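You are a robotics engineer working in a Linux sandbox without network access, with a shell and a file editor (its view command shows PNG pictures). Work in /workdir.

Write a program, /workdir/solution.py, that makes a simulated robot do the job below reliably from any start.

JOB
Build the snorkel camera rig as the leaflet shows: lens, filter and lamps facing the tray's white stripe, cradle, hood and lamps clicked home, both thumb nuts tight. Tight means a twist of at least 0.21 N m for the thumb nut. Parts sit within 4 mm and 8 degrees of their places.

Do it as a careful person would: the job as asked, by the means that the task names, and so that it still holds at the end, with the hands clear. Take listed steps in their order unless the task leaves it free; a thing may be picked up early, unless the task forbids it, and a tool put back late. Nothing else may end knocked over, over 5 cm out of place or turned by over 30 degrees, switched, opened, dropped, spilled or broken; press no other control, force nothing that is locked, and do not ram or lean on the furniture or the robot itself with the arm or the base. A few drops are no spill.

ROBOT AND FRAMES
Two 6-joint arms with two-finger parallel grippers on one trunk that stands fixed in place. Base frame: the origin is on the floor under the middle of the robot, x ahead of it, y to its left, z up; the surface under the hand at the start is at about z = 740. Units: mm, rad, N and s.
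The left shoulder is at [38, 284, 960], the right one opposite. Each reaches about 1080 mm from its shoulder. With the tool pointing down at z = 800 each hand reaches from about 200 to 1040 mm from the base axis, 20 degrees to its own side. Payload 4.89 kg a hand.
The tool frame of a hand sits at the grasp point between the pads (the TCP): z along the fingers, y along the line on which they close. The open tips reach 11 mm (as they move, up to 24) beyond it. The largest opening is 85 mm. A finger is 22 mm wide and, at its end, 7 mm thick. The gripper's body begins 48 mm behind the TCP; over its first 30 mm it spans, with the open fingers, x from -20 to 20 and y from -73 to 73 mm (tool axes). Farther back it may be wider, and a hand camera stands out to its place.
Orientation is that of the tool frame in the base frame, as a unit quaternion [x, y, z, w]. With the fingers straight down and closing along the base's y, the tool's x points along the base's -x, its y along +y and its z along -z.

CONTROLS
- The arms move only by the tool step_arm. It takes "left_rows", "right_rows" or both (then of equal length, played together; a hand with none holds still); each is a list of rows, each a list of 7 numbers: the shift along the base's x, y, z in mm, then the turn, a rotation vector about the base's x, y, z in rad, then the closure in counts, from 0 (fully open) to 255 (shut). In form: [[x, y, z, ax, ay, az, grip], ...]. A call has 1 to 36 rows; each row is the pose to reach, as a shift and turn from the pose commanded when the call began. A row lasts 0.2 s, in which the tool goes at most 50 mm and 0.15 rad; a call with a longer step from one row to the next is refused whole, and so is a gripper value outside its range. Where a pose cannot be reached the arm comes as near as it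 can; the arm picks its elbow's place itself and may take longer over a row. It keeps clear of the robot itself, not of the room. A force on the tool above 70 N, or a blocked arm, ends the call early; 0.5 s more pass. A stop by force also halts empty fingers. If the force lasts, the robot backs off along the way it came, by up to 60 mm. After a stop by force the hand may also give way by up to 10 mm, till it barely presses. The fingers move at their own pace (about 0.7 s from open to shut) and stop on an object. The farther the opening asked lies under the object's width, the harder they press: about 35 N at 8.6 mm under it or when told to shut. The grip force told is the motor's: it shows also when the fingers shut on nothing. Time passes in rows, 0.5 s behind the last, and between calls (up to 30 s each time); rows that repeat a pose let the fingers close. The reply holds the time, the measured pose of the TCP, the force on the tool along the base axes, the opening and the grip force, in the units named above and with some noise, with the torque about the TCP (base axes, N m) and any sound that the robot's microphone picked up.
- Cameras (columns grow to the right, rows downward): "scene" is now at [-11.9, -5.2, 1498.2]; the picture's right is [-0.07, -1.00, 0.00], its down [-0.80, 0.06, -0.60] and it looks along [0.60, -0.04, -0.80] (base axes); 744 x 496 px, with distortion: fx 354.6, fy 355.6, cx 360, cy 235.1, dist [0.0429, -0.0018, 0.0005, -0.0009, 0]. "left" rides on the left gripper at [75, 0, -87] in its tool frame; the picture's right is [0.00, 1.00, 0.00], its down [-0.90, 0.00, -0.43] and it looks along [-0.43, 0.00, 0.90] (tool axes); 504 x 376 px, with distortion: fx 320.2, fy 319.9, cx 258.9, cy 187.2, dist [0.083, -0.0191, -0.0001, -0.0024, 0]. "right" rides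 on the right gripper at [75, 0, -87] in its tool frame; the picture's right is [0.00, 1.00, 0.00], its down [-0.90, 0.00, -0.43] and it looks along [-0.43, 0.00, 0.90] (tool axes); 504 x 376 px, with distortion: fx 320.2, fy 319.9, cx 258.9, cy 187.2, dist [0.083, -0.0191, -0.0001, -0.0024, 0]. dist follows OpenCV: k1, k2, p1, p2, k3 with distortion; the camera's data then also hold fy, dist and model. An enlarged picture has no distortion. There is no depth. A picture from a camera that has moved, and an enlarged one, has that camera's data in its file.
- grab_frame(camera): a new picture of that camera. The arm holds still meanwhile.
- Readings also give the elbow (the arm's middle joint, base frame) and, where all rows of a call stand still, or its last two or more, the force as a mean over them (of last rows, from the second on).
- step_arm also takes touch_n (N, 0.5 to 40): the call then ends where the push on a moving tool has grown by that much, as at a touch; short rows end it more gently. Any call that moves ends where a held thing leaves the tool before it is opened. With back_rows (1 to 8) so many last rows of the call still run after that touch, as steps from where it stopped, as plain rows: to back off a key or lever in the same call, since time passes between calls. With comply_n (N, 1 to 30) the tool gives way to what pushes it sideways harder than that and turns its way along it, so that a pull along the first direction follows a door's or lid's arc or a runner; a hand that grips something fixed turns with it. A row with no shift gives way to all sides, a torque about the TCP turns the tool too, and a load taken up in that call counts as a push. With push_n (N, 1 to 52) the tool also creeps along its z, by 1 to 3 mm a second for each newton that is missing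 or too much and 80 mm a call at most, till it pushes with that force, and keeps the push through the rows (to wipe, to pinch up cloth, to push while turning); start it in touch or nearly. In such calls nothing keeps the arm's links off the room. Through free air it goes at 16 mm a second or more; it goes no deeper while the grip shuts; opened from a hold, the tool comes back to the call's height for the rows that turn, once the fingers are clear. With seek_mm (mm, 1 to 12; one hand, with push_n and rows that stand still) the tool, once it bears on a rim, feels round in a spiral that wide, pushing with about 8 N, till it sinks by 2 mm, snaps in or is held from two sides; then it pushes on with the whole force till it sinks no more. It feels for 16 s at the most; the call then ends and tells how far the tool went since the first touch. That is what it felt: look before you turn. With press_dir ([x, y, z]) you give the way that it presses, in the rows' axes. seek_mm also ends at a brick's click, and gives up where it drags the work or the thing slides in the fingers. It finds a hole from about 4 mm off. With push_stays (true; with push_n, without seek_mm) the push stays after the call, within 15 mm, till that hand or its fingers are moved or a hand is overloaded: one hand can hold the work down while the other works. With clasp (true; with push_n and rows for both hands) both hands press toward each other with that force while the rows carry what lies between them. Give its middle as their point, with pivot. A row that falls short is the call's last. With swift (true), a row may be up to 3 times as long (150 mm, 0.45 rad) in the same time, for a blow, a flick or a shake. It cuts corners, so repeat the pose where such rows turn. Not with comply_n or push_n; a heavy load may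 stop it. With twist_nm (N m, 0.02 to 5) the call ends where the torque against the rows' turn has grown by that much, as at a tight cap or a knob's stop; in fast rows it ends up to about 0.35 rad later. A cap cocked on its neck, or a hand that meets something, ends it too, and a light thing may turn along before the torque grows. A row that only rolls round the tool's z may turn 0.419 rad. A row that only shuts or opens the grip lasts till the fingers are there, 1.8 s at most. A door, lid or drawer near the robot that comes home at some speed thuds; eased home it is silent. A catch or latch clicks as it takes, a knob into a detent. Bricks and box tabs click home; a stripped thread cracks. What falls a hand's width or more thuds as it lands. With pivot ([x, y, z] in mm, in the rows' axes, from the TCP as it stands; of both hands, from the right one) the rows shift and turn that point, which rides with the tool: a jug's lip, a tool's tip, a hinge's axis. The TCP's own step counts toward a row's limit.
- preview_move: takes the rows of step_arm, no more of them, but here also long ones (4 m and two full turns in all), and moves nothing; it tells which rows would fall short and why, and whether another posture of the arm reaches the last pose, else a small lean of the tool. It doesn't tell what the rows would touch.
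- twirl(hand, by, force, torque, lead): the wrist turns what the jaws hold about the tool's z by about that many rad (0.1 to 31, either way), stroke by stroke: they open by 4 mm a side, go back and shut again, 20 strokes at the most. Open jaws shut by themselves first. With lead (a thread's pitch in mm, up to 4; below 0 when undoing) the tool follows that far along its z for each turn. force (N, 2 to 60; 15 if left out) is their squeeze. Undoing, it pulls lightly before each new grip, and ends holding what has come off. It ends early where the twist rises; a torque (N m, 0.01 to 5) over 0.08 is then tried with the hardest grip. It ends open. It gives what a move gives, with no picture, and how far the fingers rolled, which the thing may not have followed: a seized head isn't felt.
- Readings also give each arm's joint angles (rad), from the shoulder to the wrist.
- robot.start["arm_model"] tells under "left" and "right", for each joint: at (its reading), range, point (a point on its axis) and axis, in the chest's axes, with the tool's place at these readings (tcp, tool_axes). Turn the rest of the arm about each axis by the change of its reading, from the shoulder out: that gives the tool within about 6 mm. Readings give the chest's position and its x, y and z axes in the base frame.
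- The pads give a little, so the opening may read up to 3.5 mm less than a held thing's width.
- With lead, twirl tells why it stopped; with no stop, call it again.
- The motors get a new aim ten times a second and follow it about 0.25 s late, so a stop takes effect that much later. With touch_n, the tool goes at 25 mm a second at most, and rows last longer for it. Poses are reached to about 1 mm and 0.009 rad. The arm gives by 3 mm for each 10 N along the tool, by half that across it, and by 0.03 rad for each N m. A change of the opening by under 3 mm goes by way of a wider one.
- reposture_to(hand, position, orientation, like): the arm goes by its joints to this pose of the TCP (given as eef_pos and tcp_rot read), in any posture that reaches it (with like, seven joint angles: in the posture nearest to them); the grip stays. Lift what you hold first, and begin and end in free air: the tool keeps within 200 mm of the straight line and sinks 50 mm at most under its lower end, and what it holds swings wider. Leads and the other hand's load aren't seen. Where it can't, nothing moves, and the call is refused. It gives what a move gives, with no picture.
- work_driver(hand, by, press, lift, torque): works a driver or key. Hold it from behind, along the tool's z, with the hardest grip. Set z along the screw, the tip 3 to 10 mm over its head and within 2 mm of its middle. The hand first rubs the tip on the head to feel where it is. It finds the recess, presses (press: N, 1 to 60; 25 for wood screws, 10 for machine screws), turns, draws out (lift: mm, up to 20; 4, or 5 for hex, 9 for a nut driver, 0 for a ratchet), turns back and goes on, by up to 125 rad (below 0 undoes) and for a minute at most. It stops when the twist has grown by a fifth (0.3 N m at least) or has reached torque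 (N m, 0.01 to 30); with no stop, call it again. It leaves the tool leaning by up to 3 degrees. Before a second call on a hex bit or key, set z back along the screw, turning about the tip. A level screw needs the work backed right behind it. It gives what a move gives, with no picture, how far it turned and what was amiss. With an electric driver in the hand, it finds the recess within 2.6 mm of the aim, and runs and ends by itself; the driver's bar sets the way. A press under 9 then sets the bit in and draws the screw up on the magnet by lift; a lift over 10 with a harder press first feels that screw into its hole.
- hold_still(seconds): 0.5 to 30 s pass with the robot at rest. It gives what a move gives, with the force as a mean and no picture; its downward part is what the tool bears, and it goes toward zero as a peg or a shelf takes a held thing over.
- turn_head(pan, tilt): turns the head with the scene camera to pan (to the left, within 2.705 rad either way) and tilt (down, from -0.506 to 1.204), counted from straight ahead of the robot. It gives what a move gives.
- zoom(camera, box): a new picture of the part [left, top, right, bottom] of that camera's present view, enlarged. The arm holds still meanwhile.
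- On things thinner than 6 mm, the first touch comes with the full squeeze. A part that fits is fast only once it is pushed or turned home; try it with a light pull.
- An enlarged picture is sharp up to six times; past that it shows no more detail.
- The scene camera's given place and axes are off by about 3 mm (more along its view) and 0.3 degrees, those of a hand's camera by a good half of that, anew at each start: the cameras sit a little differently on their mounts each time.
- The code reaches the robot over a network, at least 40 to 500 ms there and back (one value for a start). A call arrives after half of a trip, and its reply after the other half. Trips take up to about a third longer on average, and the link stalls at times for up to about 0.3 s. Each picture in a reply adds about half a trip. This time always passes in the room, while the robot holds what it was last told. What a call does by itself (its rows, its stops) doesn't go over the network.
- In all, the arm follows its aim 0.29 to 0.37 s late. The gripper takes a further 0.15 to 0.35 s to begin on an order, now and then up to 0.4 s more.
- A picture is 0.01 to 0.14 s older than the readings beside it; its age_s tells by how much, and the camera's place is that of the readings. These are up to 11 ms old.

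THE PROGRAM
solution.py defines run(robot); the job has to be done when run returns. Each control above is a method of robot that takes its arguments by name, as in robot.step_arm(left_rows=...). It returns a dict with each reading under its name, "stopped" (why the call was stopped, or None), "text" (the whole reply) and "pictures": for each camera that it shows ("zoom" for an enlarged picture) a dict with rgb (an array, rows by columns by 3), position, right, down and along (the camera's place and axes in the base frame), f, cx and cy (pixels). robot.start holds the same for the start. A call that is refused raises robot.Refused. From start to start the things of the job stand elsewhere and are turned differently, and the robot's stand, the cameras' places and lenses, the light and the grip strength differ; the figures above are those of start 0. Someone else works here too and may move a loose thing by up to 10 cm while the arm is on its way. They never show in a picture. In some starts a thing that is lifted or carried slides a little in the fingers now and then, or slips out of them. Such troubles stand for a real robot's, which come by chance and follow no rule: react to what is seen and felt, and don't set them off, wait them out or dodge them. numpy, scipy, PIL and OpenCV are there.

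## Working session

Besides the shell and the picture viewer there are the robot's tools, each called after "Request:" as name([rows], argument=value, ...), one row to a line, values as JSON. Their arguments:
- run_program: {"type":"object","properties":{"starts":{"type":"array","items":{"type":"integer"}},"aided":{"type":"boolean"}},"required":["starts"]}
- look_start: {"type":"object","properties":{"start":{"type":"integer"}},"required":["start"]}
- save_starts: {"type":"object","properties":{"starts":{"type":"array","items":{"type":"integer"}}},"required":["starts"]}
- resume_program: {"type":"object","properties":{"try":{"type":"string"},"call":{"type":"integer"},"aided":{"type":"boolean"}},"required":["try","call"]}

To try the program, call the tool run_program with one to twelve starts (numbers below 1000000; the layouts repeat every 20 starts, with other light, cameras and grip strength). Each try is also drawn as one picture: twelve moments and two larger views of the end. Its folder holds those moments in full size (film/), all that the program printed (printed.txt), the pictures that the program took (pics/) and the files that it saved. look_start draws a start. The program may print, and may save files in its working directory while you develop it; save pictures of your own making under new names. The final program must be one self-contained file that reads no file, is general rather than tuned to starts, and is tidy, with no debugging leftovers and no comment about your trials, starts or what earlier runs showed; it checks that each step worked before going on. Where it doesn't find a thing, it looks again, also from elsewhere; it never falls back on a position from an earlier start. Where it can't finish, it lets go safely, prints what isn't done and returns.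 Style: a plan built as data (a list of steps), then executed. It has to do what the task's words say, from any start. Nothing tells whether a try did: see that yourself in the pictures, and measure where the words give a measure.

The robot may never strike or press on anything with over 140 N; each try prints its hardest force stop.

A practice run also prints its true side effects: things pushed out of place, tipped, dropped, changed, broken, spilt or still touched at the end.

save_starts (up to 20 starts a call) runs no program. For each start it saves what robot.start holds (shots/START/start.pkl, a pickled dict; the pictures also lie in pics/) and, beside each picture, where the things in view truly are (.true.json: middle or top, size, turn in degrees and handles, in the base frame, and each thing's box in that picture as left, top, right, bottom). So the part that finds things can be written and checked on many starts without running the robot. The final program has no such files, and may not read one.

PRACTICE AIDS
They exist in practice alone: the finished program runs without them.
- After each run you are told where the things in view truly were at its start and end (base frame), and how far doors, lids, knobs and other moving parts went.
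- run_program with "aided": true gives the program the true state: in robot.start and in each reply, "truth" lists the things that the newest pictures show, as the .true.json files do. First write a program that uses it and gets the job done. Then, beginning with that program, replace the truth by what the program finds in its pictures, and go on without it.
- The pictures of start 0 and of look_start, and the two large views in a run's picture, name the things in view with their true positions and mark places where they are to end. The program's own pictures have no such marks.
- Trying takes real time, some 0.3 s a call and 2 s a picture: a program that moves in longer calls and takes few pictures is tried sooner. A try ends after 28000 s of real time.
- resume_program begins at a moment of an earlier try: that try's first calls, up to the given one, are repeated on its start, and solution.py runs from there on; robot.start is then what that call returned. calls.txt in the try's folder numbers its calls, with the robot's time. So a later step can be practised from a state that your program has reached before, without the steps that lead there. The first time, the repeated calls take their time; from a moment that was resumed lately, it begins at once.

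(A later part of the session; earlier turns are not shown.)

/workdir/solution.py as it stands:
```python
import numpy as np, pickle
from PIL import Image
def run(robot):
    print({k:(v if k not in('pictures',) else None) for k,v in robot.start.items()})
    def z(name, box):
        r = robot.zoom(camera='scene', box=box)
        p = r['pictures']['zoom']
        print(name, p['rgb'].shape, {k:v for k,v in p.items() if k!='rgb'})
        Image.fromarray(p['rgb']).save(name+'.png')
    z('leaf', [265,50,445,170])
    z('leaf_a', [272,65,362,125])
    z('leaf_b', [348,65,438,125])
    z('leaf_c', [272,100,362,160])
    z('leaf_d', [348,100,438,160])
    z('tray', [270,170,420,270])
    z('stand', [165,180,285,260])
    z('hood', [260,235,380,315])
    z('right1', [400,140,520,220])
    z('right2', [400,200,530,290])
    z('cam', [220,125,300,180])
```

View /workdir/runs/002_start0/leaf.png

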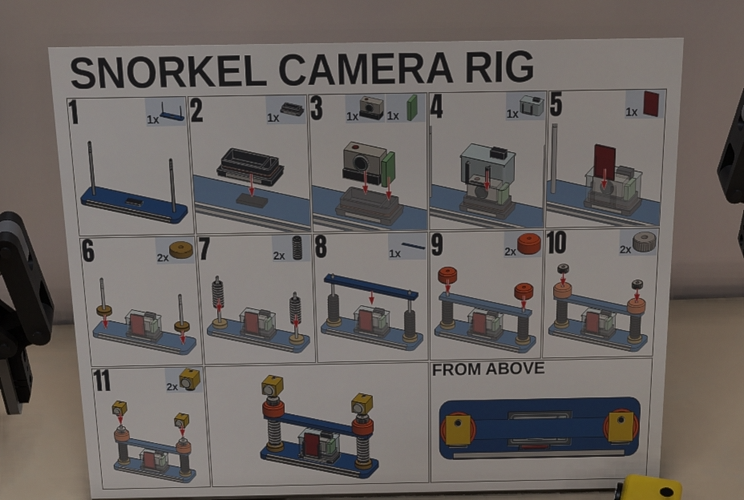

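View /workdir/runs/002_start0/leaf_a.png

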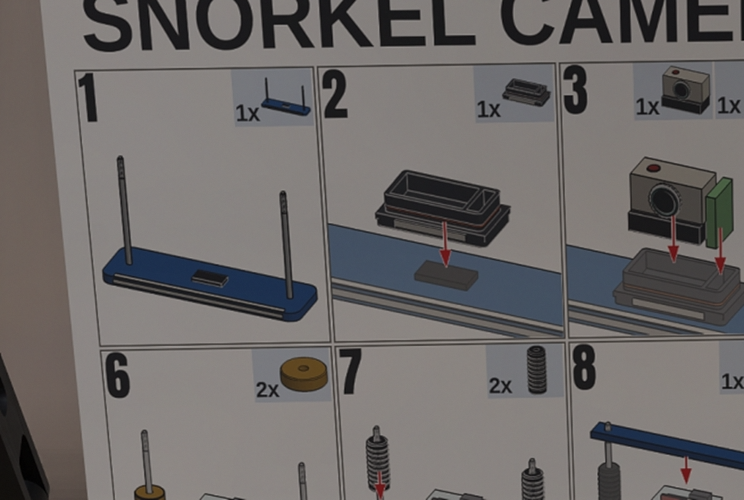

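View /workdir/runs/002_start0/leaf_b.png

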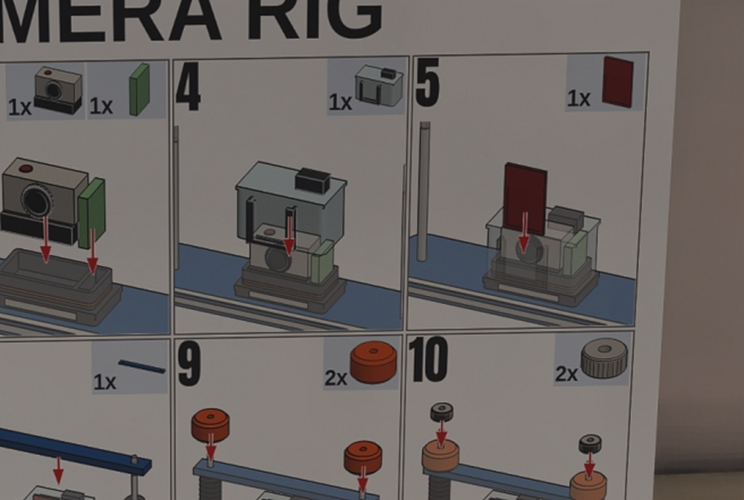

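View /workdir/runs/002_start0/leaf_c.png

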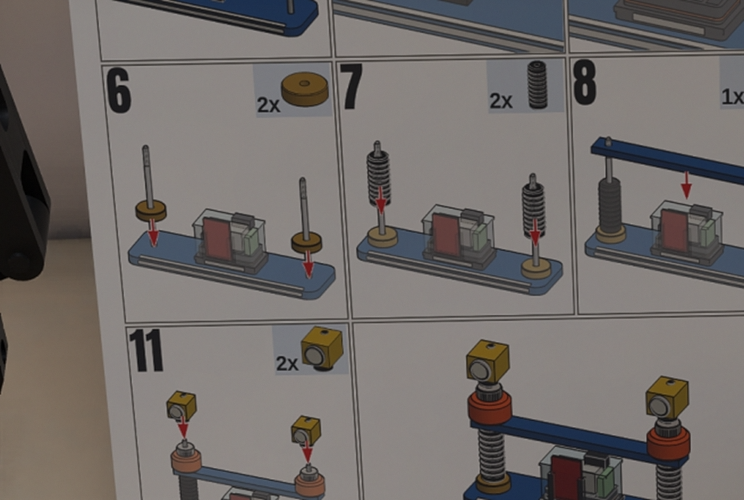

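View /workdir/runs/002_start0/leaf_d.png

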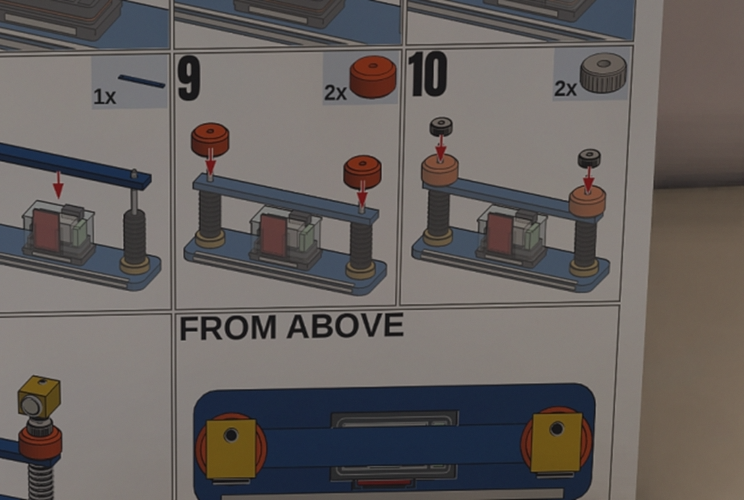

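View /workdir/runs/002_start0/film.png

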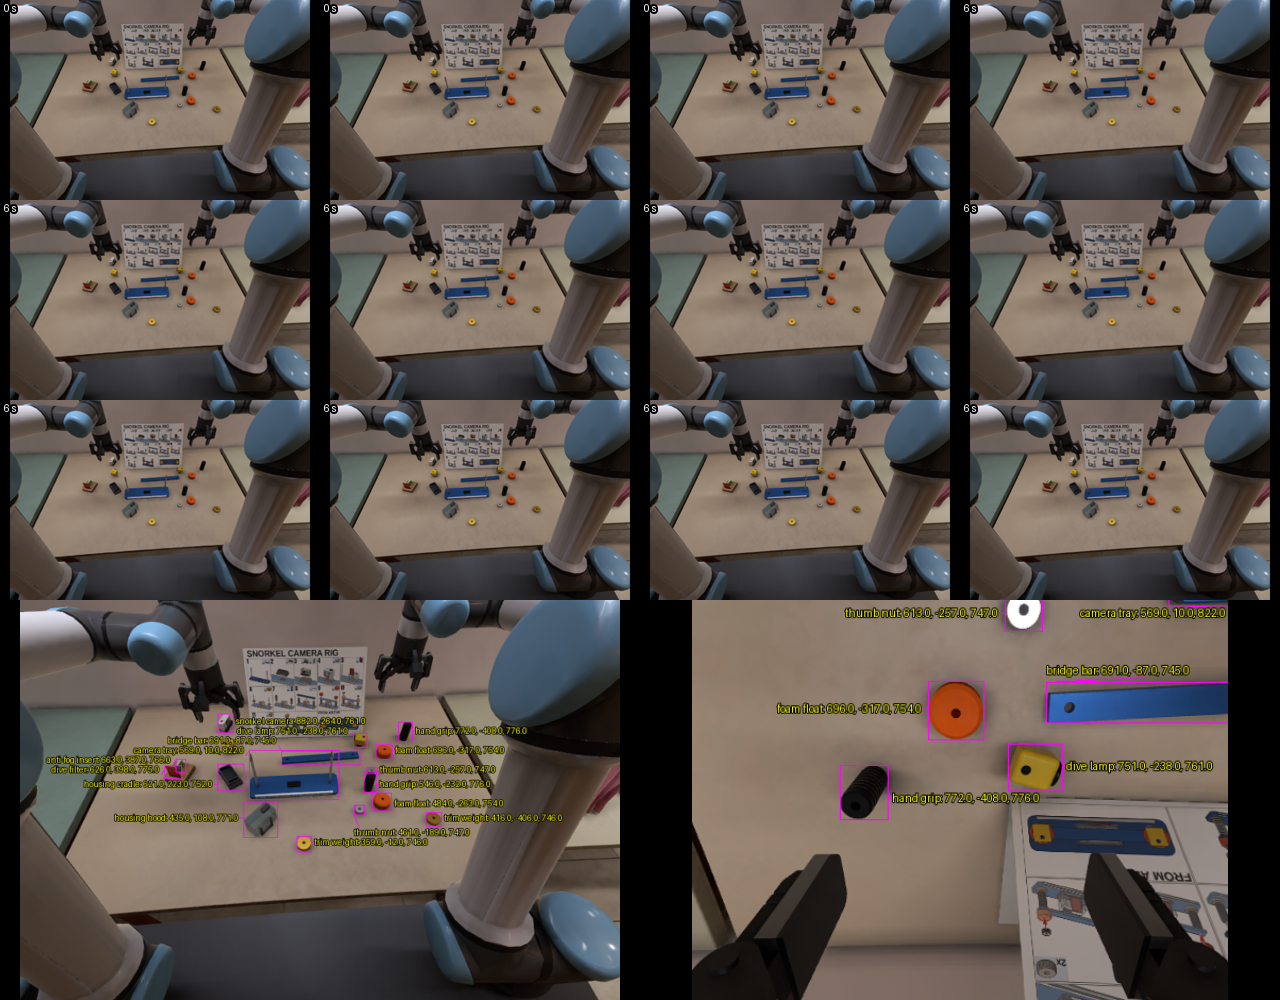

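```bash
cd /workdir; python3 -c "
from PIL import Image
import numpy as np
ims=[Image.open(f'runs/002_start0/{n}.png') for n in ['tray','stand','hood','right1','right2','cam']]
W=Image.new('RGB',(744*2,1500))
for i,m in enumerate(ims): W.paste(m,((i%2)*744,(i//2)*500))
W.save('pics/parts0.png')
for k in range(2):
  W=Image.new('RGB',(620*3,300*4))
  for i in range(10):
    m=Image.open(f'shots/{k*10+i}/pics/000_scene.png').crop((60,40,680,340))
    W.paste(m,((i%3)*620,(i//3)*300))
  W.save(f'pics/lay{k}.png')
"
python3 - <<'EOF'
import json,pickle
for s in range(20):
    th={}
    L=[]
    for c in ['scene','left','right']:
        for t in json.load(open(f'/workdir/shots/{s}/pics/000_{c}.true.json'))['things']:
            k=(t['name'],tuple(t['centre']))
            if k not in th: th[k]=t
    st=pickle.load(open(f'/workdir/shots/{s}/start.pkl','rb'))
    print('==',s,len(th),st['left_eef_pos'],st['right_eef_pos'],st['head pan, tilt'],st['chest position'],st['chest axes'][0])
    print('  '+'; '.join(f"{t['name'].split()[-1]} {int(t['centre'][0])},{int(t['centre'][1])},{int(t['centre'][2])} y{int(t['yaw'])}" for k,t in sorted(th.items())))
EOF
```

```text
== 0 16 [613.4, 197.0, 1002.5] [706.4, -306.1, 1007.0] [-0.07, 0.923] [-0.1, 0.1, 960.0] [1.0, 0.0004, 0.0]
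  insert 663,387,766 y-107; bar 691,-87,745 y-88; tray 569,10,822 y-90; filter 626,398,775 y-107; lamp 751,-238,761 y163; float 484,-263,754 y-165; float 696,-317,754 y93; grip 546,-232,776 y-2; grip 772,-408,776 y144; cradle 621,223,752 y-148; hood 435,108,771 y-44; camera 882,264,761 y-18; nut 461,-189,747 y-73; nut 613,-257,747 y23; weight 359,-12,746 y68; weight 416,-406,746 y-162
== 1 16 [557.2, 309.1, 1041.6] [542.8, -140.3, 1012.6] [-0.014, 0.853] [0.1, -0.1, 960.1] [1.0, 0.0, 0.0]
  insert 739,445,766 y-101; bar 811,53,745 y-94; tray 698,128,822 y80; filter 701,452,775 y-101; lamp 794,-359,761 y113; float 478,92,754 y-55; float 594,-407,754 y49; grip 677,-182,776 y-162; grip 877,-233,776 y-36; cradle 462,232,752 y-143; hood 599,461,771 y87; camera 839,426,761 y-147; nut 631,-237,747 y177; nut 709,-99,747 y-121; weight 575,120,746 y105; weight 739,-232,746 y-22
== 2 16 [473.7, 419.2, 1033.2] [558.7, -42.4, 1092.8] [0.15, 0.909] [-0.1, 0.2, 960.1] [1.0, 0.0004, 0.0]
  insert 787,421,766 y-70; bar 709,147,745 y82; tray 590,135,822 y-99; filter 751,408,775 y-70; lamp 835,-260,761 y74; float 633,-297,754 y142; float 734,-84,754 y67; grip 476,60,776 y12; grip 575,-59,776 y-76; cradle 591,415,752 y-130; hood 403,363,771 y32; camera 824,306,761 y-80; nut 391,-135,747 y100; nut 528,-303,747 y160; weight 506,-76,746 y-75; weight 569,-153,746 y-103
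== 3 16 [615.8, 111.8, 1060.8] [630.6, -447.8, 1022.8] [0.009, 0.857] [-0.0, 0.2, 960.0] [1.0, 0.0004, 0.0]
  insert 738,220,766 y-67; bar 430,24,745 y-96; tray 651,-140,822 y10; filter 703,205,775 y-67; lamp 594,-414,761 y97; float 777,8,754 y170; float 811,-364,754 y137; grip 587,-317,776 y-112; grip 837,-439,776 y103; cradle 531,-10,752 y-154; hood 453,347,771 y169; camera 705,13,761 y-88; nut 417,-340,747 y5; nut 686,-261,747 y34; weight 653,-341,746 y-87; weight 727,-410,746 y172
== 4 16 [615.5, 329.4, 1009.4] [548.9, -113.2, 1018.9] [0.014, 0.803] [0.1, -0.1, 959.9] [1.0, 0.0, 0.0]
  insert 903,365,766 y-84; bar 828,-22,745 y-85; tray 719,60,822 y-90; filter 865,362,775 y-84; lamp 652,-365,761 y175; float 616,-24,754 y74; float 676,-282,754 y138; grip 569,-129,776 y-64; grip 894,77,776 y91; cradle 758,316,752 y-103; hood 655,460,771 y-156; camera 977,338,761 y-91; nut 596,-214,747 y-154; nut 878,-372,747 y106; weight 703,-147,746 y121; weight 806,-327,746 y72
== 5 16 [520.9, 207.0, 1020.0] [680.1, -434.1, 1040.4] [-0.103, 0.862] [-0.1, -0.1, 960.0] [1.0, 0.0, 0.0]
  insert 742,268,766 y-120; bar 800,-98,745 y93; tray 589,-29,822 y165; filter 709,287,775 y-120; lamp 571,-236,761 y120; float 790,-314,754 y119; float 892,-270,754 y-169; grip 657,-158,776 y-7; grip 772,-499,776 y-30; cradle 552,142,752 y134; hood 598,389,771 y-42; camera 836,155,761 y130; nut 660,-290,747 y93; nut 727,-211,747 y70; weight 705,-547,746 y7; weight 910,-402,746 y129
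== 6 16 [559.5, 267.0, 1036.2] [533.0, -261.5, 1060.4] [-0.028, 0.887] [0.1, -0.1, 960.0] [1.0, 0.0, 0.0]
  insert 753,374,766 y-91; bar 842,91,745 y-91; tray 669,10,822 y-90; filter 714,375,775 y-91; lamp 942,-424,761 y-6; float 446,-69,754 y68; float 903,-306,754 y22; grip 732,-176,776 y-164; grip 773,-27,776 y-81; cradle 451,217,752 y-30; hood 926,298,771 y-142; camera 477,14,761 y-169; nut 615,-312,747 y38; nut 734,-242,747 y147; weight 575,-75,746 y-116; weight 736,-385,746 y38
== 7 16 [568.6, 239.7, 1076.4] [675.1, -354.7, 1039.9] [-0.017, 0.881] [0.0, 0.1, 960.1] [1.0, 0.0004, 0.0]
  insert 709,316,766 y-83; bar 806,30,745 y-99; tray 548,-54,822 y9; filter 671,311,775 y-83; lamp 777,-457,761 y80; float 597,-200,754 y-169; float 697,-375,754 y-101; grip 513,-239,776 y-16; grip 874,-306,776 y-61; cradle 597,82,752 y-62; hood 560,298,771 y-15; camera 407,172,761 y-158; nut 660,-202,747 y170; nut 685,-257,747 y141; weight 436,-195,746 y-158; weight 749,-256,746 y-62
== 8 16 [572.0, 334.3, 1008.9] [525.2, -195.5, 1030.3] [0.086, 0.693] [0.0, -0.0, 959.9] [1.0, 0.0, 0.0]
  insert 718,384,766 y-101; bar 844,124,745 y-90; tray 719,60,822 y-90; filter 681,391,775 y-101; lamp 834,-239,761 y95; float 512,-18,754 y-174; float 816,-419,754 y40; grip 762,-247,776 y122; grip 873,-332,776 y-179; cradle 552,131,752 y-8; hood 740,516,771 y148; camera 678,288,761 y102; nut 765,-154,747 y-32; nut 949,-218,747 y43; weight 616,-21,746 y-113; weight 675,-140,746 y-103
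== 9 16 [641.5, 304.1, 1018.2] [598.4, -276.8, 1038.6] [-0.093, 0.904] [0.1, 0.2, 960.1] [1.0, 0.0, 0.0]
  insert 772,377,766 y-75; bar 732,-16,745 y-89; tray 487,13,822 y68; filter 735,367,775 y-75; lamp 640,-139,761 y20; float 511,-208,754 y-14; float 646,42,754 y-102; grip 726,-292,776 y-59; grip 776,-208,776 y-162; cradle 644,142,752 y8; hood 428,322,771 y97; camera 685,259,761 y112; nut 661,-454,747 y-75; nut 850,-352,747 y-72; weight 541,-337,746 y59; weight 664,-54,746 y107
== 10 16 [509.3, 233.9, 1039.3] [677.3, -294.9, 1004.0] [-0.133, 0.888] [0.0, -0.1, 959.9] [1.0, 0.0004, 0.0]
  insert 717,288,766 y-88; bar 735,-177,745 y83; tray 554,37,822 y-4; filter 679,287,775 y-88; lamp 774,-482,761 y16; float 590,-389,754 y33; float 986,-330,754 y98; grip 457,-377,776 y32; grip 613,-72,776 y91; cradle 534,156,752 y-165; hood 522,313,771 y100; camera 828,375,761 y-92; nut 558,-113,747 y81; nut 585,-172,747 y119; weight 497,-506,746 y-24; weight 993,-242,746 y43
== 11 16 [534.0, 169.9, 998.1] [619.1, -243.0, 1050.8] [-0.028, 0.826] [0.0, -0.0, 960.0] [1.0, 0.0, 0.0]
  insert 735,239,766 y-65; bar 823,-138,745 y83; tray 579,-53,822 y-76; filter 700,223,775 y-65; lamp 761,-506,761 y42; float 545,-418,754 y168; float 788,-366,754 y-70; grip 756,-7,776 y177; grip 904,-279,776 y-60; cradle 541,380,752 y117; hood 538,172,771 y-103; camera 735,77,761 y76; nut 684,-471,747 y-40; nut 691,-317,747 y-109; weight 567,-305,746 y-38; weight 717,-192,746 y-47
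== 12 16 [534.2, 169.5, 983.3] [540.6, -426.0, 1063.7] [-0.068, 0.887] [-0.2, 0.1, 960.1] [1.0, 0.0, 0.0]
  insert 673,132,766 y-90; bar 753,2,745 y92; tray 505,-2,822 y6; filter 634,132,775 y-90; lamp 617,-400,761 y-174; float 595,-185,754 y4; float 730,-234,754 y160; grip 476,-171,776 y22; grip 699,-567,776 y122; cradle 455,141,752 y67; hood 646,325,771 y118; camera 695,-66,761 y87; nut 387,-458,747 y139; nut 696,-423,747 y101; weight 464,-402,746 y-12; weight 688,-148,746 y23
== 13 16 [620.0, 225.3, 994.0] [726.6, -307.5, 998.5] [0.016, 0.883] [-0.0, -0.1, 960.0] [1.0, 0.0004, 0.0]
  insert 818,282,766 y-101; bar 819,41,745 y92; tray 669,10,822 y-90; filter 781,289,775 y-101; lamp 965,-327,761 y68; float 529,-30,754 y-177; float 731,-204,754 y142; grip 649,-202,776 y154; grip 702,-393,776 y-141; cradle 809,407,752 y170; hood 606,242,771 y-151; camera 449,235,761 y152; nut 529,-247,747 y67; nut 816,-151,747 y46; weight 440,-154,746 y19; weight 826,-237,746 y-35
== 14 16 [627.1, 229.2, 1042.6] [619.9, -232.2, 1086.3] [0.002, 0.923] [0.1, -0.2, 959.9] [1.0, 0.0, 0.0]
  insert 698,405,766 y-114; bar 718,69,745 y-98; tray 619,60,822 y-90; filter 663,421,775 y-114; lamp 777,-331,761 y-87; float 457,-107,754 y78; float 697,-284,754 y91; grip 641,-435,776 y151; grip 711,-126,776 y-1; cradle 497,263,752 y3; hood 358,298,771 y115; camera 671,280,761 y-87; nut 702,-199,747 y-52; nut 834,-293,747 y-100; weight 356,-131,746 y179; weight 826,-198,746 y-48
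== 15 16 [623.5, 283.5, 995.2] [536.2, -163.8, 1070.8] [0.159, 0.951] [-0.0, 0.1, 960.0] [1.0, 0.0, 0.0]
  insert 760,420,766 y-52; bar 669,109,745 y111; tray 430,2,822 y159; filter 730,396,775 y-52; lamp 777,-206,761 y-25; float 648,-430,754 y-97; float 692,-105,754 y26; grip 617,-87,776 y-74; grip 692,-186,776 y133; cradle 426,267,752 y-62; hood 424,498,771 y173; camera 545,469,761 y-67; nut 513,-343,747 y-67; nut 798,-315,747 y-120; weight 477,-245,746 y102; weight 652,-288,746 y-25
== 16 16 [540.8, 148.4, 1036.0] [578.8, -379.0, 1032.0] [-0.19, 0.89] [0.2, -0.0, 960.2] [1.0, 0.0004, 0.0]
  insert 782,231,766 y-91; bar 743,-79,745 y-91; tray 669,-90,822 y-90; filter 744,232,775 y-91; lamp 717,-562,761 y144; float 437,-356,754 y117; float 660,-436,754 y73; grip 704,-324,776 y132; grip 778,-378,776 y-58; cradle 616,159,752 y-65; hood 506,273,771 y5; camera 757,154,761 y169; nut 515,-376,747 y-61; nut 540,-269,747 y47; weight 564,-67,746 y142; weight 818,-475,746 y32
== 17 16 [583.1, 243.9, 1009.7] [537.5, -159.1, 1046.0] [-0.049, 0.817] [-0.2, 0.0, 959.8] [1.0, 0.0, 0.0]
  bar 877,96,745 y-78; tray 625,79,822 y82; filter 795,408,775 y-61; lamp 703,-331,761 y-132; lamp 783,254,761 y158; float 783,-317,754 y89; float 834,-126,754 y120; grip 773,-18,776 y-45; grip 909,-219,776 y-14; cradle 506,324,752 y-98; hood 686,296,771 y106; camera 758,139,761 y-98; nut 757,-182,747 y-25; nut 771,-469,747 y92; weight 602,-387,746 y144; weight 608,-267,746 y100
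== 18 16 [584.1, 245.8, 985.6] [513.3, -225.7, 1086.1] [0.017, 0.916] [0.1, 0.0, 959.9] [1.0, 0.0, 0.0]
  insert 608,292,766 y-78; bar 682,69,745 y94; tray 487,15,822 y145; filter 571,284,775 y-78; lamp 622,-511,761 y108; float 472,-261,754 y-38; float 634,-194,754 y148; grip 697,-309,776 y113; grip 808,-335,776 y-137; cradle 853,266,752 y-76; hood 592,422,771 y88; camera 746,248,761 y97; nut 530,-156,747 y24; nut 628,-275,747 y92; weight 463,-386,746 y-70; weight 687,-387,746 y-122
== 19 16 [536.8, 352.0, 1038.7] [596.3, -166.5, 1039.3] [0.098, 0.859] [-0.1, -0.0, 960.2] [1.0, 0.0, 0.0]
  insert 738,329,766 y-119; bar 811,78,745 y-72; tray 669,60,822 y-90; filter 705,348,775 y-119; lamp 766,-139,761 y-165; float 556,64,754 y116; float 836,-302,754 y61; grip 482,44,776 y-121; grip 493,-276,776 y-107; cradle 546,183,752 y-58; hood 544,420,771 y-48; camera 820,422,761 y-89; nut 541,-214,747 y-130; nut 732,-305,747 y-137; weight 470,-151,746 y77; weight 760,-416,746 y38
```

View /workdir/pics/parts0.png

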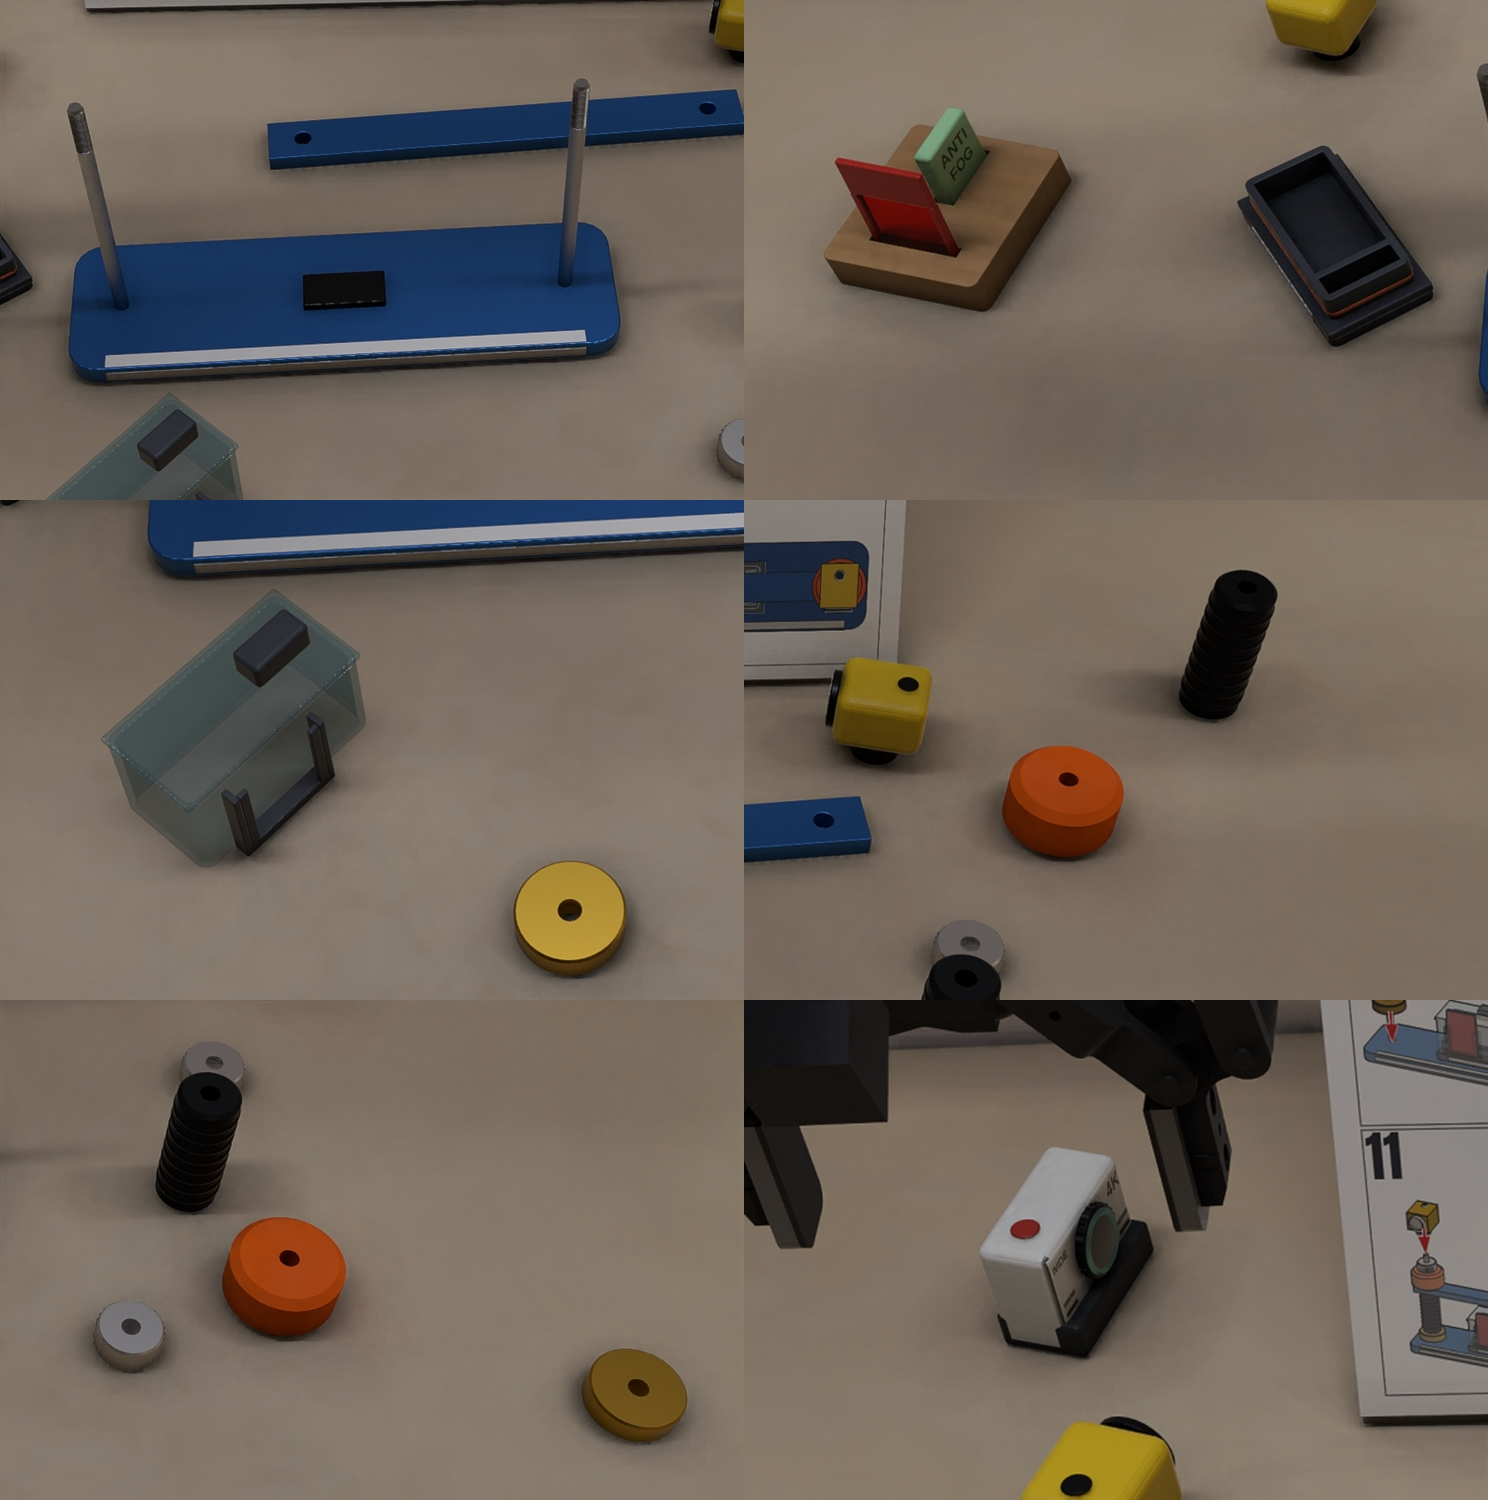

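View /workdir/pics/lay0.png

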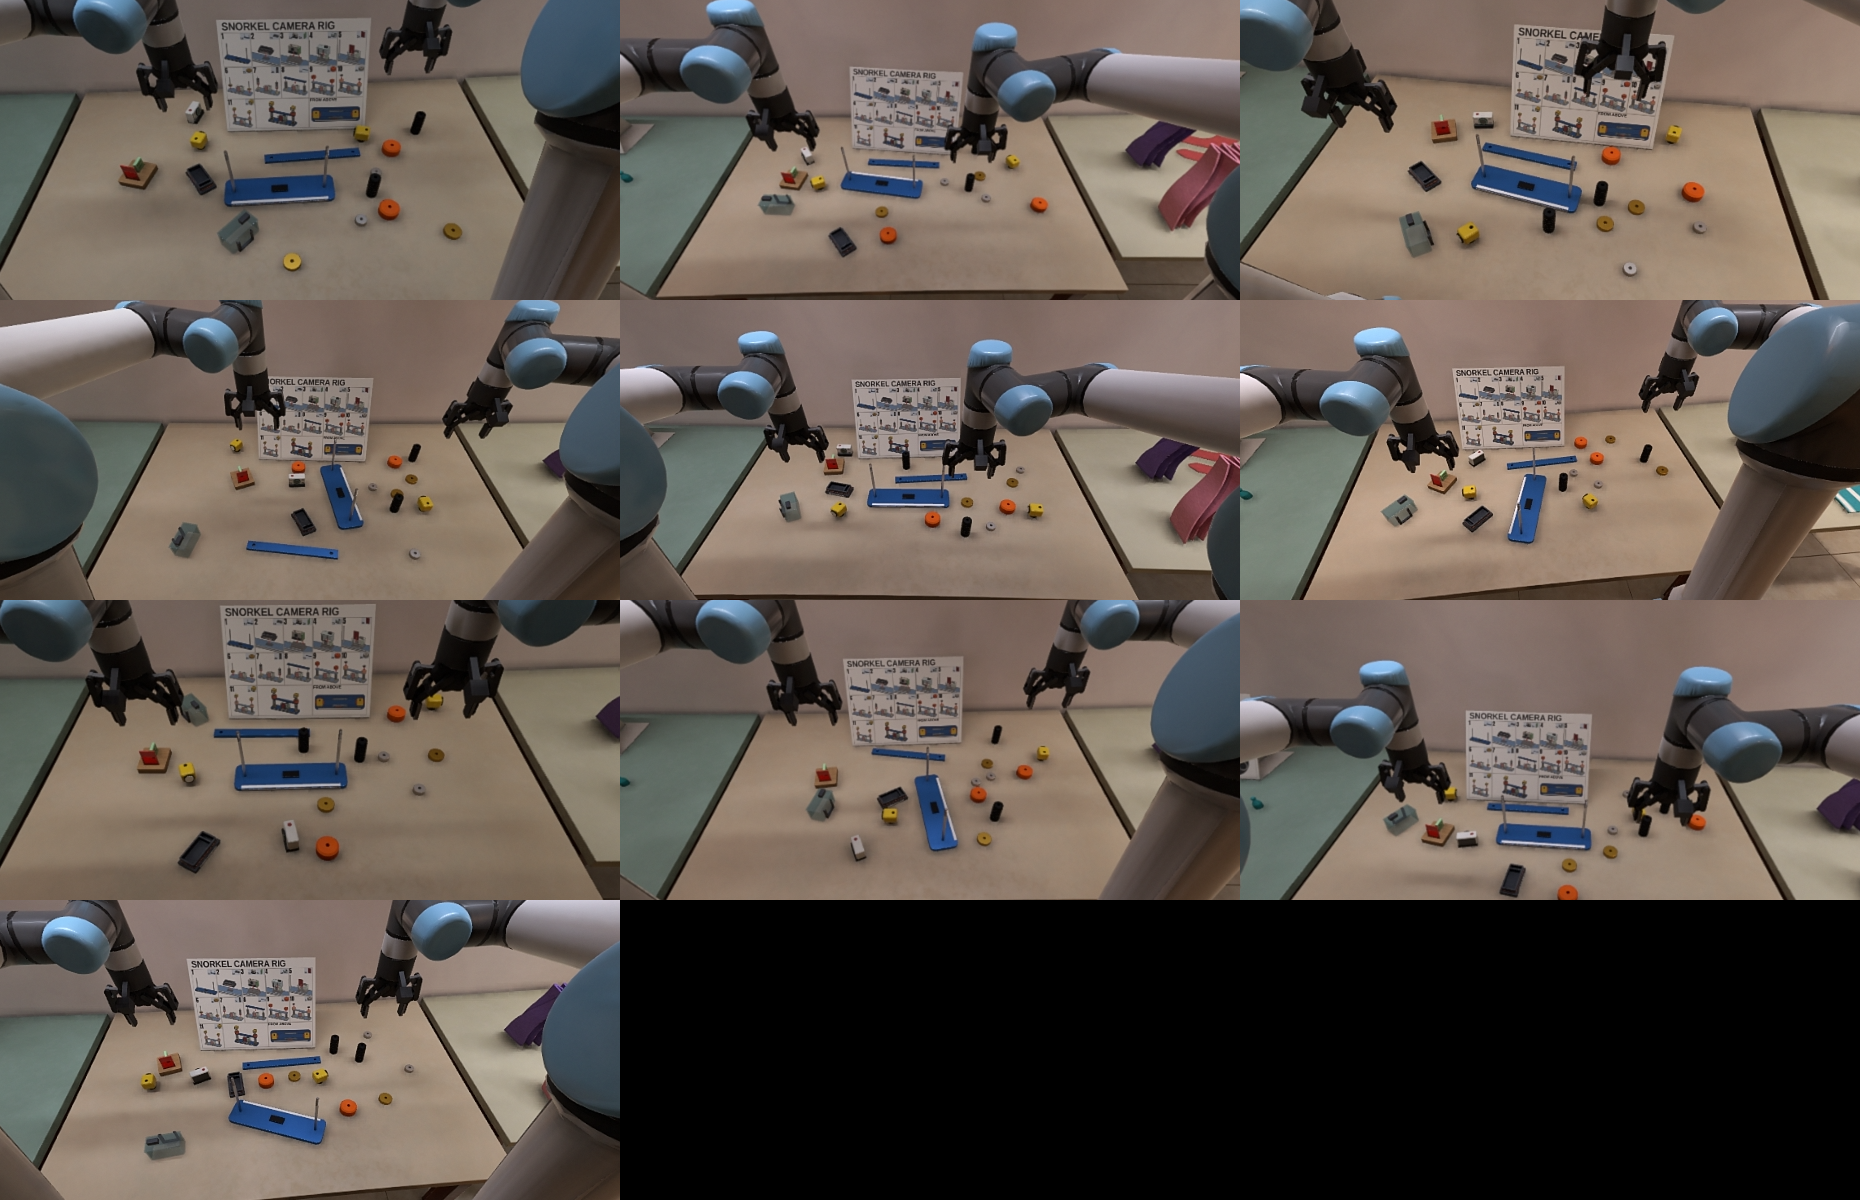

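View /workdir/pics/lay1.png

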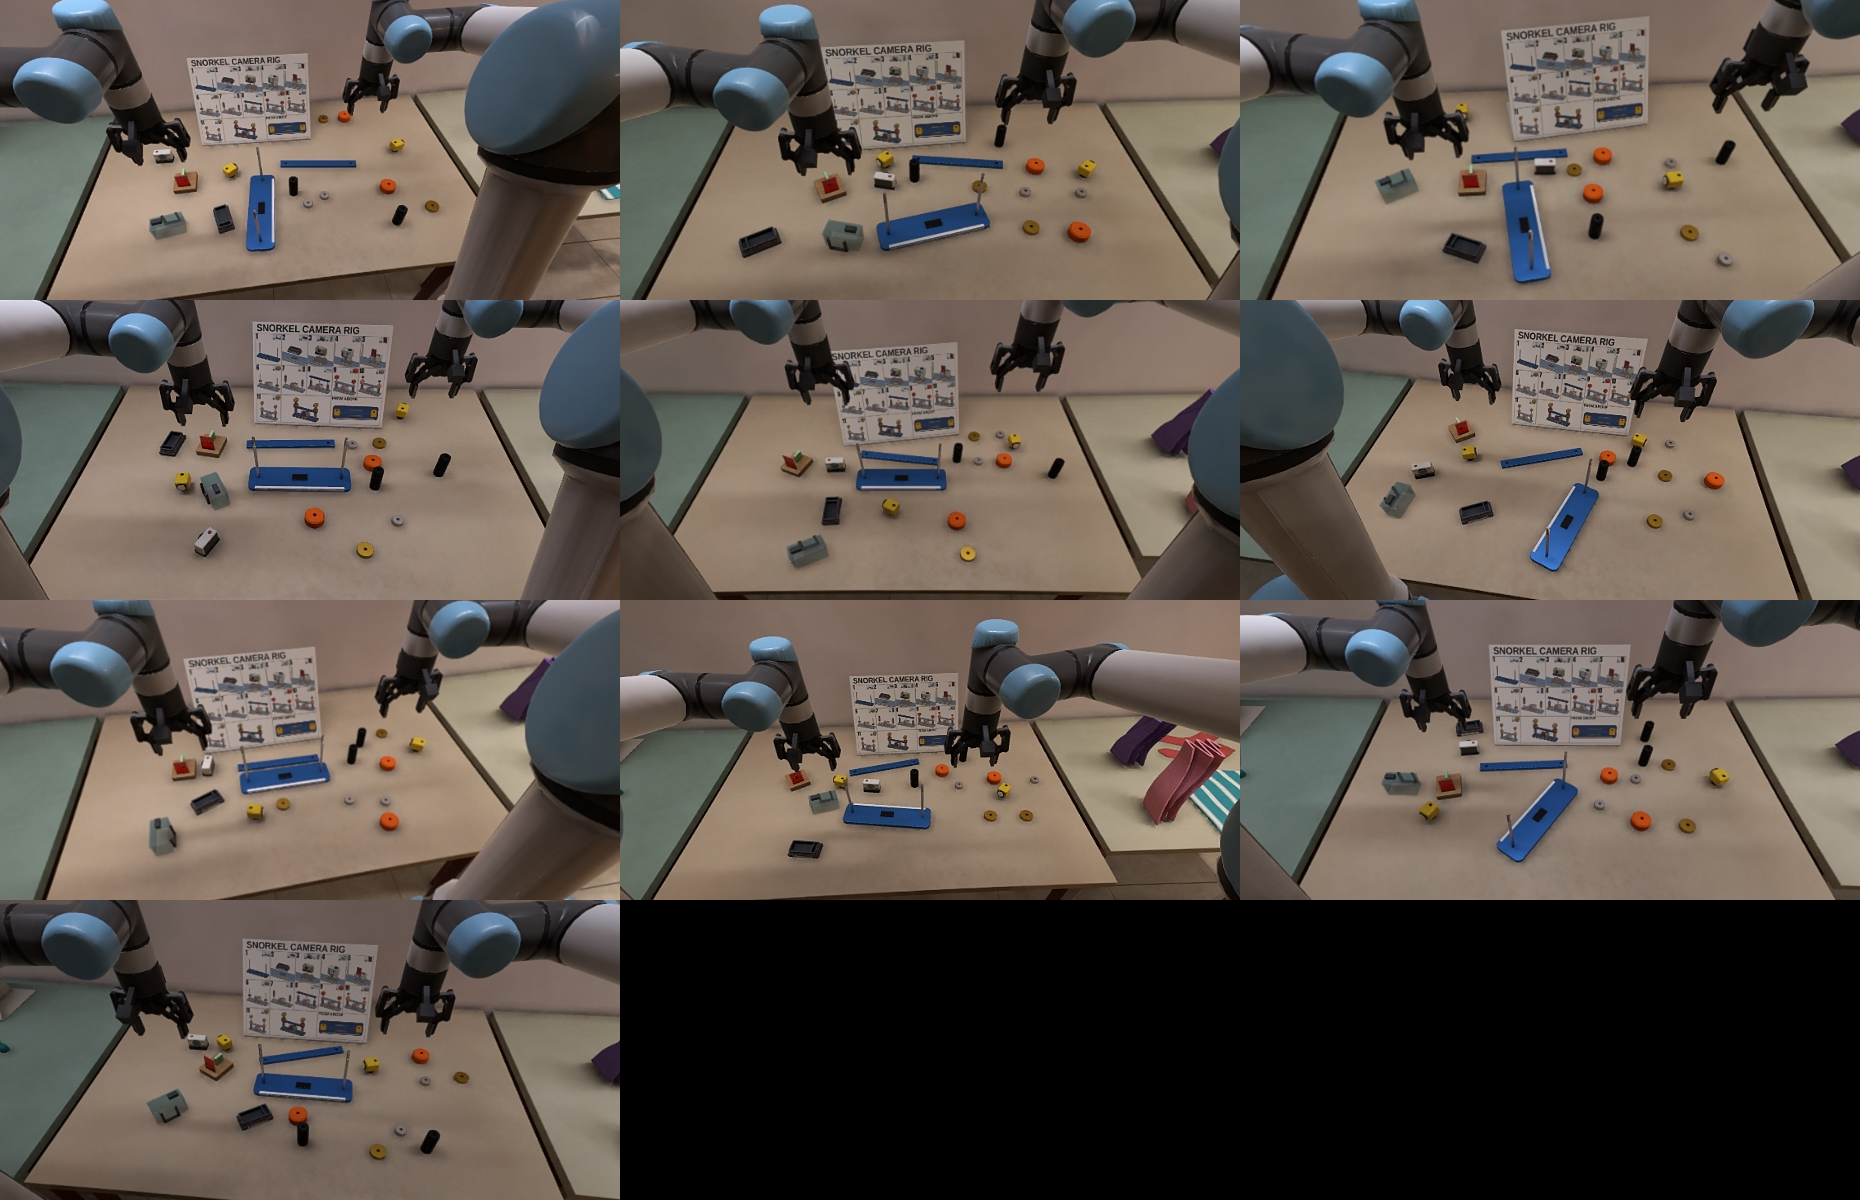

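```bash
cd /workdir; mkdir -p dev; cat > dev/base0.py <<'EOF'
import numpy as np, pickle, time
from scipy.spatial.transform import Rotation as Rot
def Rz(a): return Rot.from_rotvec([0,0,a]).as_matrix()
def Ry(a): return Rot.from_rotvec([0,a,0]).as_matrix()
DOWN=np.diag([-1.,1,-1])
def toolR(yaw,tilt=0): return Rz(yaw)@DOWN@Ry(tilt)
class H:
    def __init__(s,robot,side):
        s.r=robot; s.side=side; s.last=robot.start
        s.p=np.array(robot.start[side+'_eef_pos']); s.R=Rot.from_quat(robot.start[side+'_tcp_rot']).as_matrix(); s.g=0
    def meas(s):
        return np.array(s.last[s.side+'_eef_pos']),Rot.from_quat(s.last[s.side+'_tcp_rot']).as_matrix()
    def go(s,p,R=None,g=None,step=40,hold=1,**kw):
        p=np.array(p,float); R=s.R if R is None else R; g=s.g if g is None else g
        d=p-s.p; rv=Rot.from_matrix(R@s.R.T).as_rotvec()
        n=int(max(1,np.ceil(np.linalg.norm(d)/step),np.ceil(np.linalg.norm(rv)/0.14)))
        rows=[[*map(float,d*(i+1)/n),*map(float,rv*(i+1)/n),g] for i in range(n)]
        rows+= [rows[-1]]*hold
        t=time.time()
        s.last=s.r.step_arm(**{s.side+'_rows':rows},**kw)
        s.p=p; s.R=R; s.g=g
        mp,mR=s.meas()
        print(s.side,'go',p.round(1),'err',(mp-p).round(2),Rot.from_matrix(mR@R.T).as_rotvec().round(4),'F',s.last[s.side+'_ft_force'],'w',s.last[s.side+'_gripper_width'],s.last['stopped'],list(s.last.get('pictures',{})),'clk',s.last['clock'],'rt %.1f'%(time.time()-t))
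        if s.last['stopped']: s.p,s.R=mp,mR
        return s.last
CAM=np.array([75,0,-87.]); AX=np.array([-0.43,0,0.903])
def view(h,target,yaw,tilt,dist):
    R=toolR(yaw,tilt); p=np.array(target)-R@(CAM+AX*dist)
    return p,R
EOF
cat dev/base0.py > solution.py; cat >> solution.py <<'EOF'
def run(robot):
    L=H(robot,'left'); Rr=H(robot,'right')
    r=Rr.go([500,-450,1050])
    print(r['text']); print(r.keys())
    r=L.go(L.p+[0,0,-10])
    t=time.time(); r=robot.grab_frame(camera='left'); print(time.time()-t, r['text'], r.keys(), {k:v for k,v in r['pictures']['left'].items() if k!='rgb'})
    t=time.time(); r=robot.zoom(camera='left',box=[126,94,378,282]); print(time.time()-t, r['text'], {k:(v if k!='rgb' else v.shape) for k,v in r['pictures']['zoom'].items()})
    r=robot.preview_move(right_rows=[[490,200,-290,0,0,0,0]]); print(r['text'], r.keys())
    for g in [0,50,100,150,200,255,0]:
        L.go(L.p,g=g)
        print(g,L.last['left_gripper_width'],L.last['left_grip_force'])
EOF
```

```text
(no output)
```

Request:
run_program(starts=[0])

```text
start 0: the program ran to its end; ended at 16 s after 12 calls; force stops 0; side effects: none; picture: runs/003_start0/film.png
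truly, at the start (base frame, mm): camera tray middle [569.0, 10.0, 822.0], turned -90.0 degrees; snorkel camera middle [882.0, 264.0, 761.0], turned -18.0 degrees; anti-fog insert middle [663.0, 387.0, 766.0], turned -107.0 degrees; dive filter middle [626.0, 398.0, 775.0], turned -107.0 degrees; bridge bar middle [691.0, -87.0, 745.0], turned -88.0 degrees; trim weight middle [416.0, -406.0, 746.0], turned -162.0 degrees; hand grip middle [772.0, -408.0, 776.0], turned 144.0 degrees; foam float middle [484.0, -263.0, 754.0], turned -165.0 degrees; trim weight middle [359.0, -12.0, 746.0], turned 68.0 degrees; hand grip middle [546.0, -232.0, 776.0], turned -2.0 degrees; foam float middle [696.0, -317.0, 754.0], turned 93.0 degrees; housing cradle middle [621.0, 223.0, 752.0], turned -148.0 degrees; housing hood middle [435.0, 108.0, 771.0], turned -44.0 degrees; thumb nut middle [461.0, -189.0, 747.0], turned -73.0 degrees; dive lamp middle [751.0, -238.0, 761.0], turned 163.0 degrees; thumb nut middle [613.0, -257.0, 747.0], turned 23.0 degrees
truly, at the end (base frame, mm): camera tray middle [569.0, 10.0, 822.0], turned -90.0 degrees; snorkel camera middle [882.0, 264.0, 761.0], turned -18.0 degrees; anti-fog insert middle [663.0, 387.0, 766.0], turned -107.0 degrees; dive filter middle [626.0, 398.0, 775.0], turned -107.0 degrees; bridge bar middle [691.0, -87.0, 745.0], turned -88.0 degrees; trim weight middle [416.0, -406.0, 746.0], turned -162.0 degrees; hand grip middle [772.0, -408.0, 776.0], turned 144.0 degrees; foam float middle [484.0, -263.0, 754.0], turned -165.0 degrees; trim weight middle [359.0, -12.0, 746.0], turned 68.0 degrees; hand grip middle [546.0, -232.0, 776.0], turned -2.0 degrees; foam float middle [696.0, -317.0, 754.0], turned 93.0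 degrees; housing cradle middle [621.0, 223.0, 752.0], turned -148.0 degrees; housing hood middle [435.0, 108.0, 771.0], turned -44.0 degrees; thumb nut middle [461.0, -189.0, 747.0], turned -73.0 degrees; dive lamp middle [751.0, -238.0, 761.0], turned 163.0 degrees; thumb nut middle [613.0, -257.0, 747.0], turned 23.0 degrees
pan, tilt: [-0.07, 0.923]
dict_keys(['stopped', 'text', 'clock', 'left_eef_pos', 'left_tcp_rot', 'left_ft_force', 'left_ft_torque', 'left_gripper_width', 'left_grip_force', 'left_joint angles', 'left_elbow', 'right_eef_pos', 'right_tcp_rot', 'right_ft_force', 'right_ft_torque', 'right_gripper_width', 'right_grip_force', 'right_joint angles', 'right_elbow', "right joints allow a turn about the tool's z of", 'chest position', 'chest axes', 'head pan, tilt', 'pictures'])
left go [613.4 197.  992.5] err [ 0.2 -0.3  0.4] [0. 0. 0.] F [0.1, -0.9, -0.5] w 85.0 None [] clk 3.6 rt 0.7
0.9521317481994629 taken dict_keys(['stopped', 'text', 'taken', 'pictures']) {'position': array([ 539.1,  196.3, 1080.1]), 'right': array([-8.0e-04,  1.0e+00,  1.1e-03]), 'down': array([9.028e-01, 2.000e-04, 4.299e-01]), 'along': array([ 0.4299,  0.0013, -0.9028]), 'f': 320.2, 'cx': 258.9, 'cy': 187.2, 'fy': 319.9, 'dist': array([ 0.083 , -0.0191, -0.0001, -0.0024,  0.    ]), 'model': 'radial', 'age_s': 0.022}
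0.6972336769104004 2.01 times; it has an f, cx and cy of its own {'position': array([ 539.1,  196.2, 1080.1]), 'right': array([-8.0e-04,  1.0e+00,  1.1e-03]), 'down': array([9.028e-01, 2.000e-04, 4.300e-01]), 'along': array([ 0.43  ,  0.0013, -0.9028]), 'f': 645.1, 'cx': 264.7, 'cy': 186.5, 'age_s': 0.041, 'rgb': (376, 504, 3)}
right hand would fall short: row 1 (row 1: joint 3 at its end (1 is at the shoulder); short by 22.0 mm and 0.0 rad; no clear posture reaches the last pose from here; it does with the tool turned by [0.367, -0.367, 0.0] rad about the base axes) dict_keys(['stopped', 'text', 'right hand would fall short', 'pictures'])
left go [613.4 197.  992.5] err [ 0.2 -0.3  0.4] [0. 0. 0.] F [0.1, 0.5, -1.0] w 85.0 None [] clk 5.7 rt 0.7
0 85.0 0.0
left go [613.4 197.  992.5] err [ 0.2 -0.3  0.5] [0. 0. 0.] F [0.2, -0.1, -0.3] w 68.4 None [] clk 7.6 rt 1.4
50 68.4 0.0
left go [613.4 197.  992.5] err [ 0.2 -0.3  0.5] [0. 0. 0.] F [-0.2, 0.5, -0.9] w 52.4 None [] clk 9.2 rt 0.8
100 52.4 0.0
left go [613.4 197.  992.5] err [ 0.2 -0.3  0.5] [0. 0. 0.] F [-0.1, -0.2, -0.1] w 35.2 None [] clk 10.8 rt 1.1
150 35.2 0.0
left go [613.4 197.  992.5] err [ 0.2 -0.3  0.5] [0. 0. 0.] F [0.0, -0.1, 0.1] w 18.2 None [] clk 12.5 rt 1.8
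200 18.2 0.0
left go [613.4 197.  992.5] err [ 0.2 -0.3  0.5] [0. 0. 0.] F [0.0, 0.4, 0.2] w 0.1 None [] clk 14.1 rt 1.0
255 0.1 25.4
left go [613.4 197.  992.5] err [ 0.2 -0.3  0.4] [0. 0. 0.] F [-0.1, 0.2, 0.2] w 85.1 None [] clk 16.2 rt 1.1
0 85.1 0.0
```

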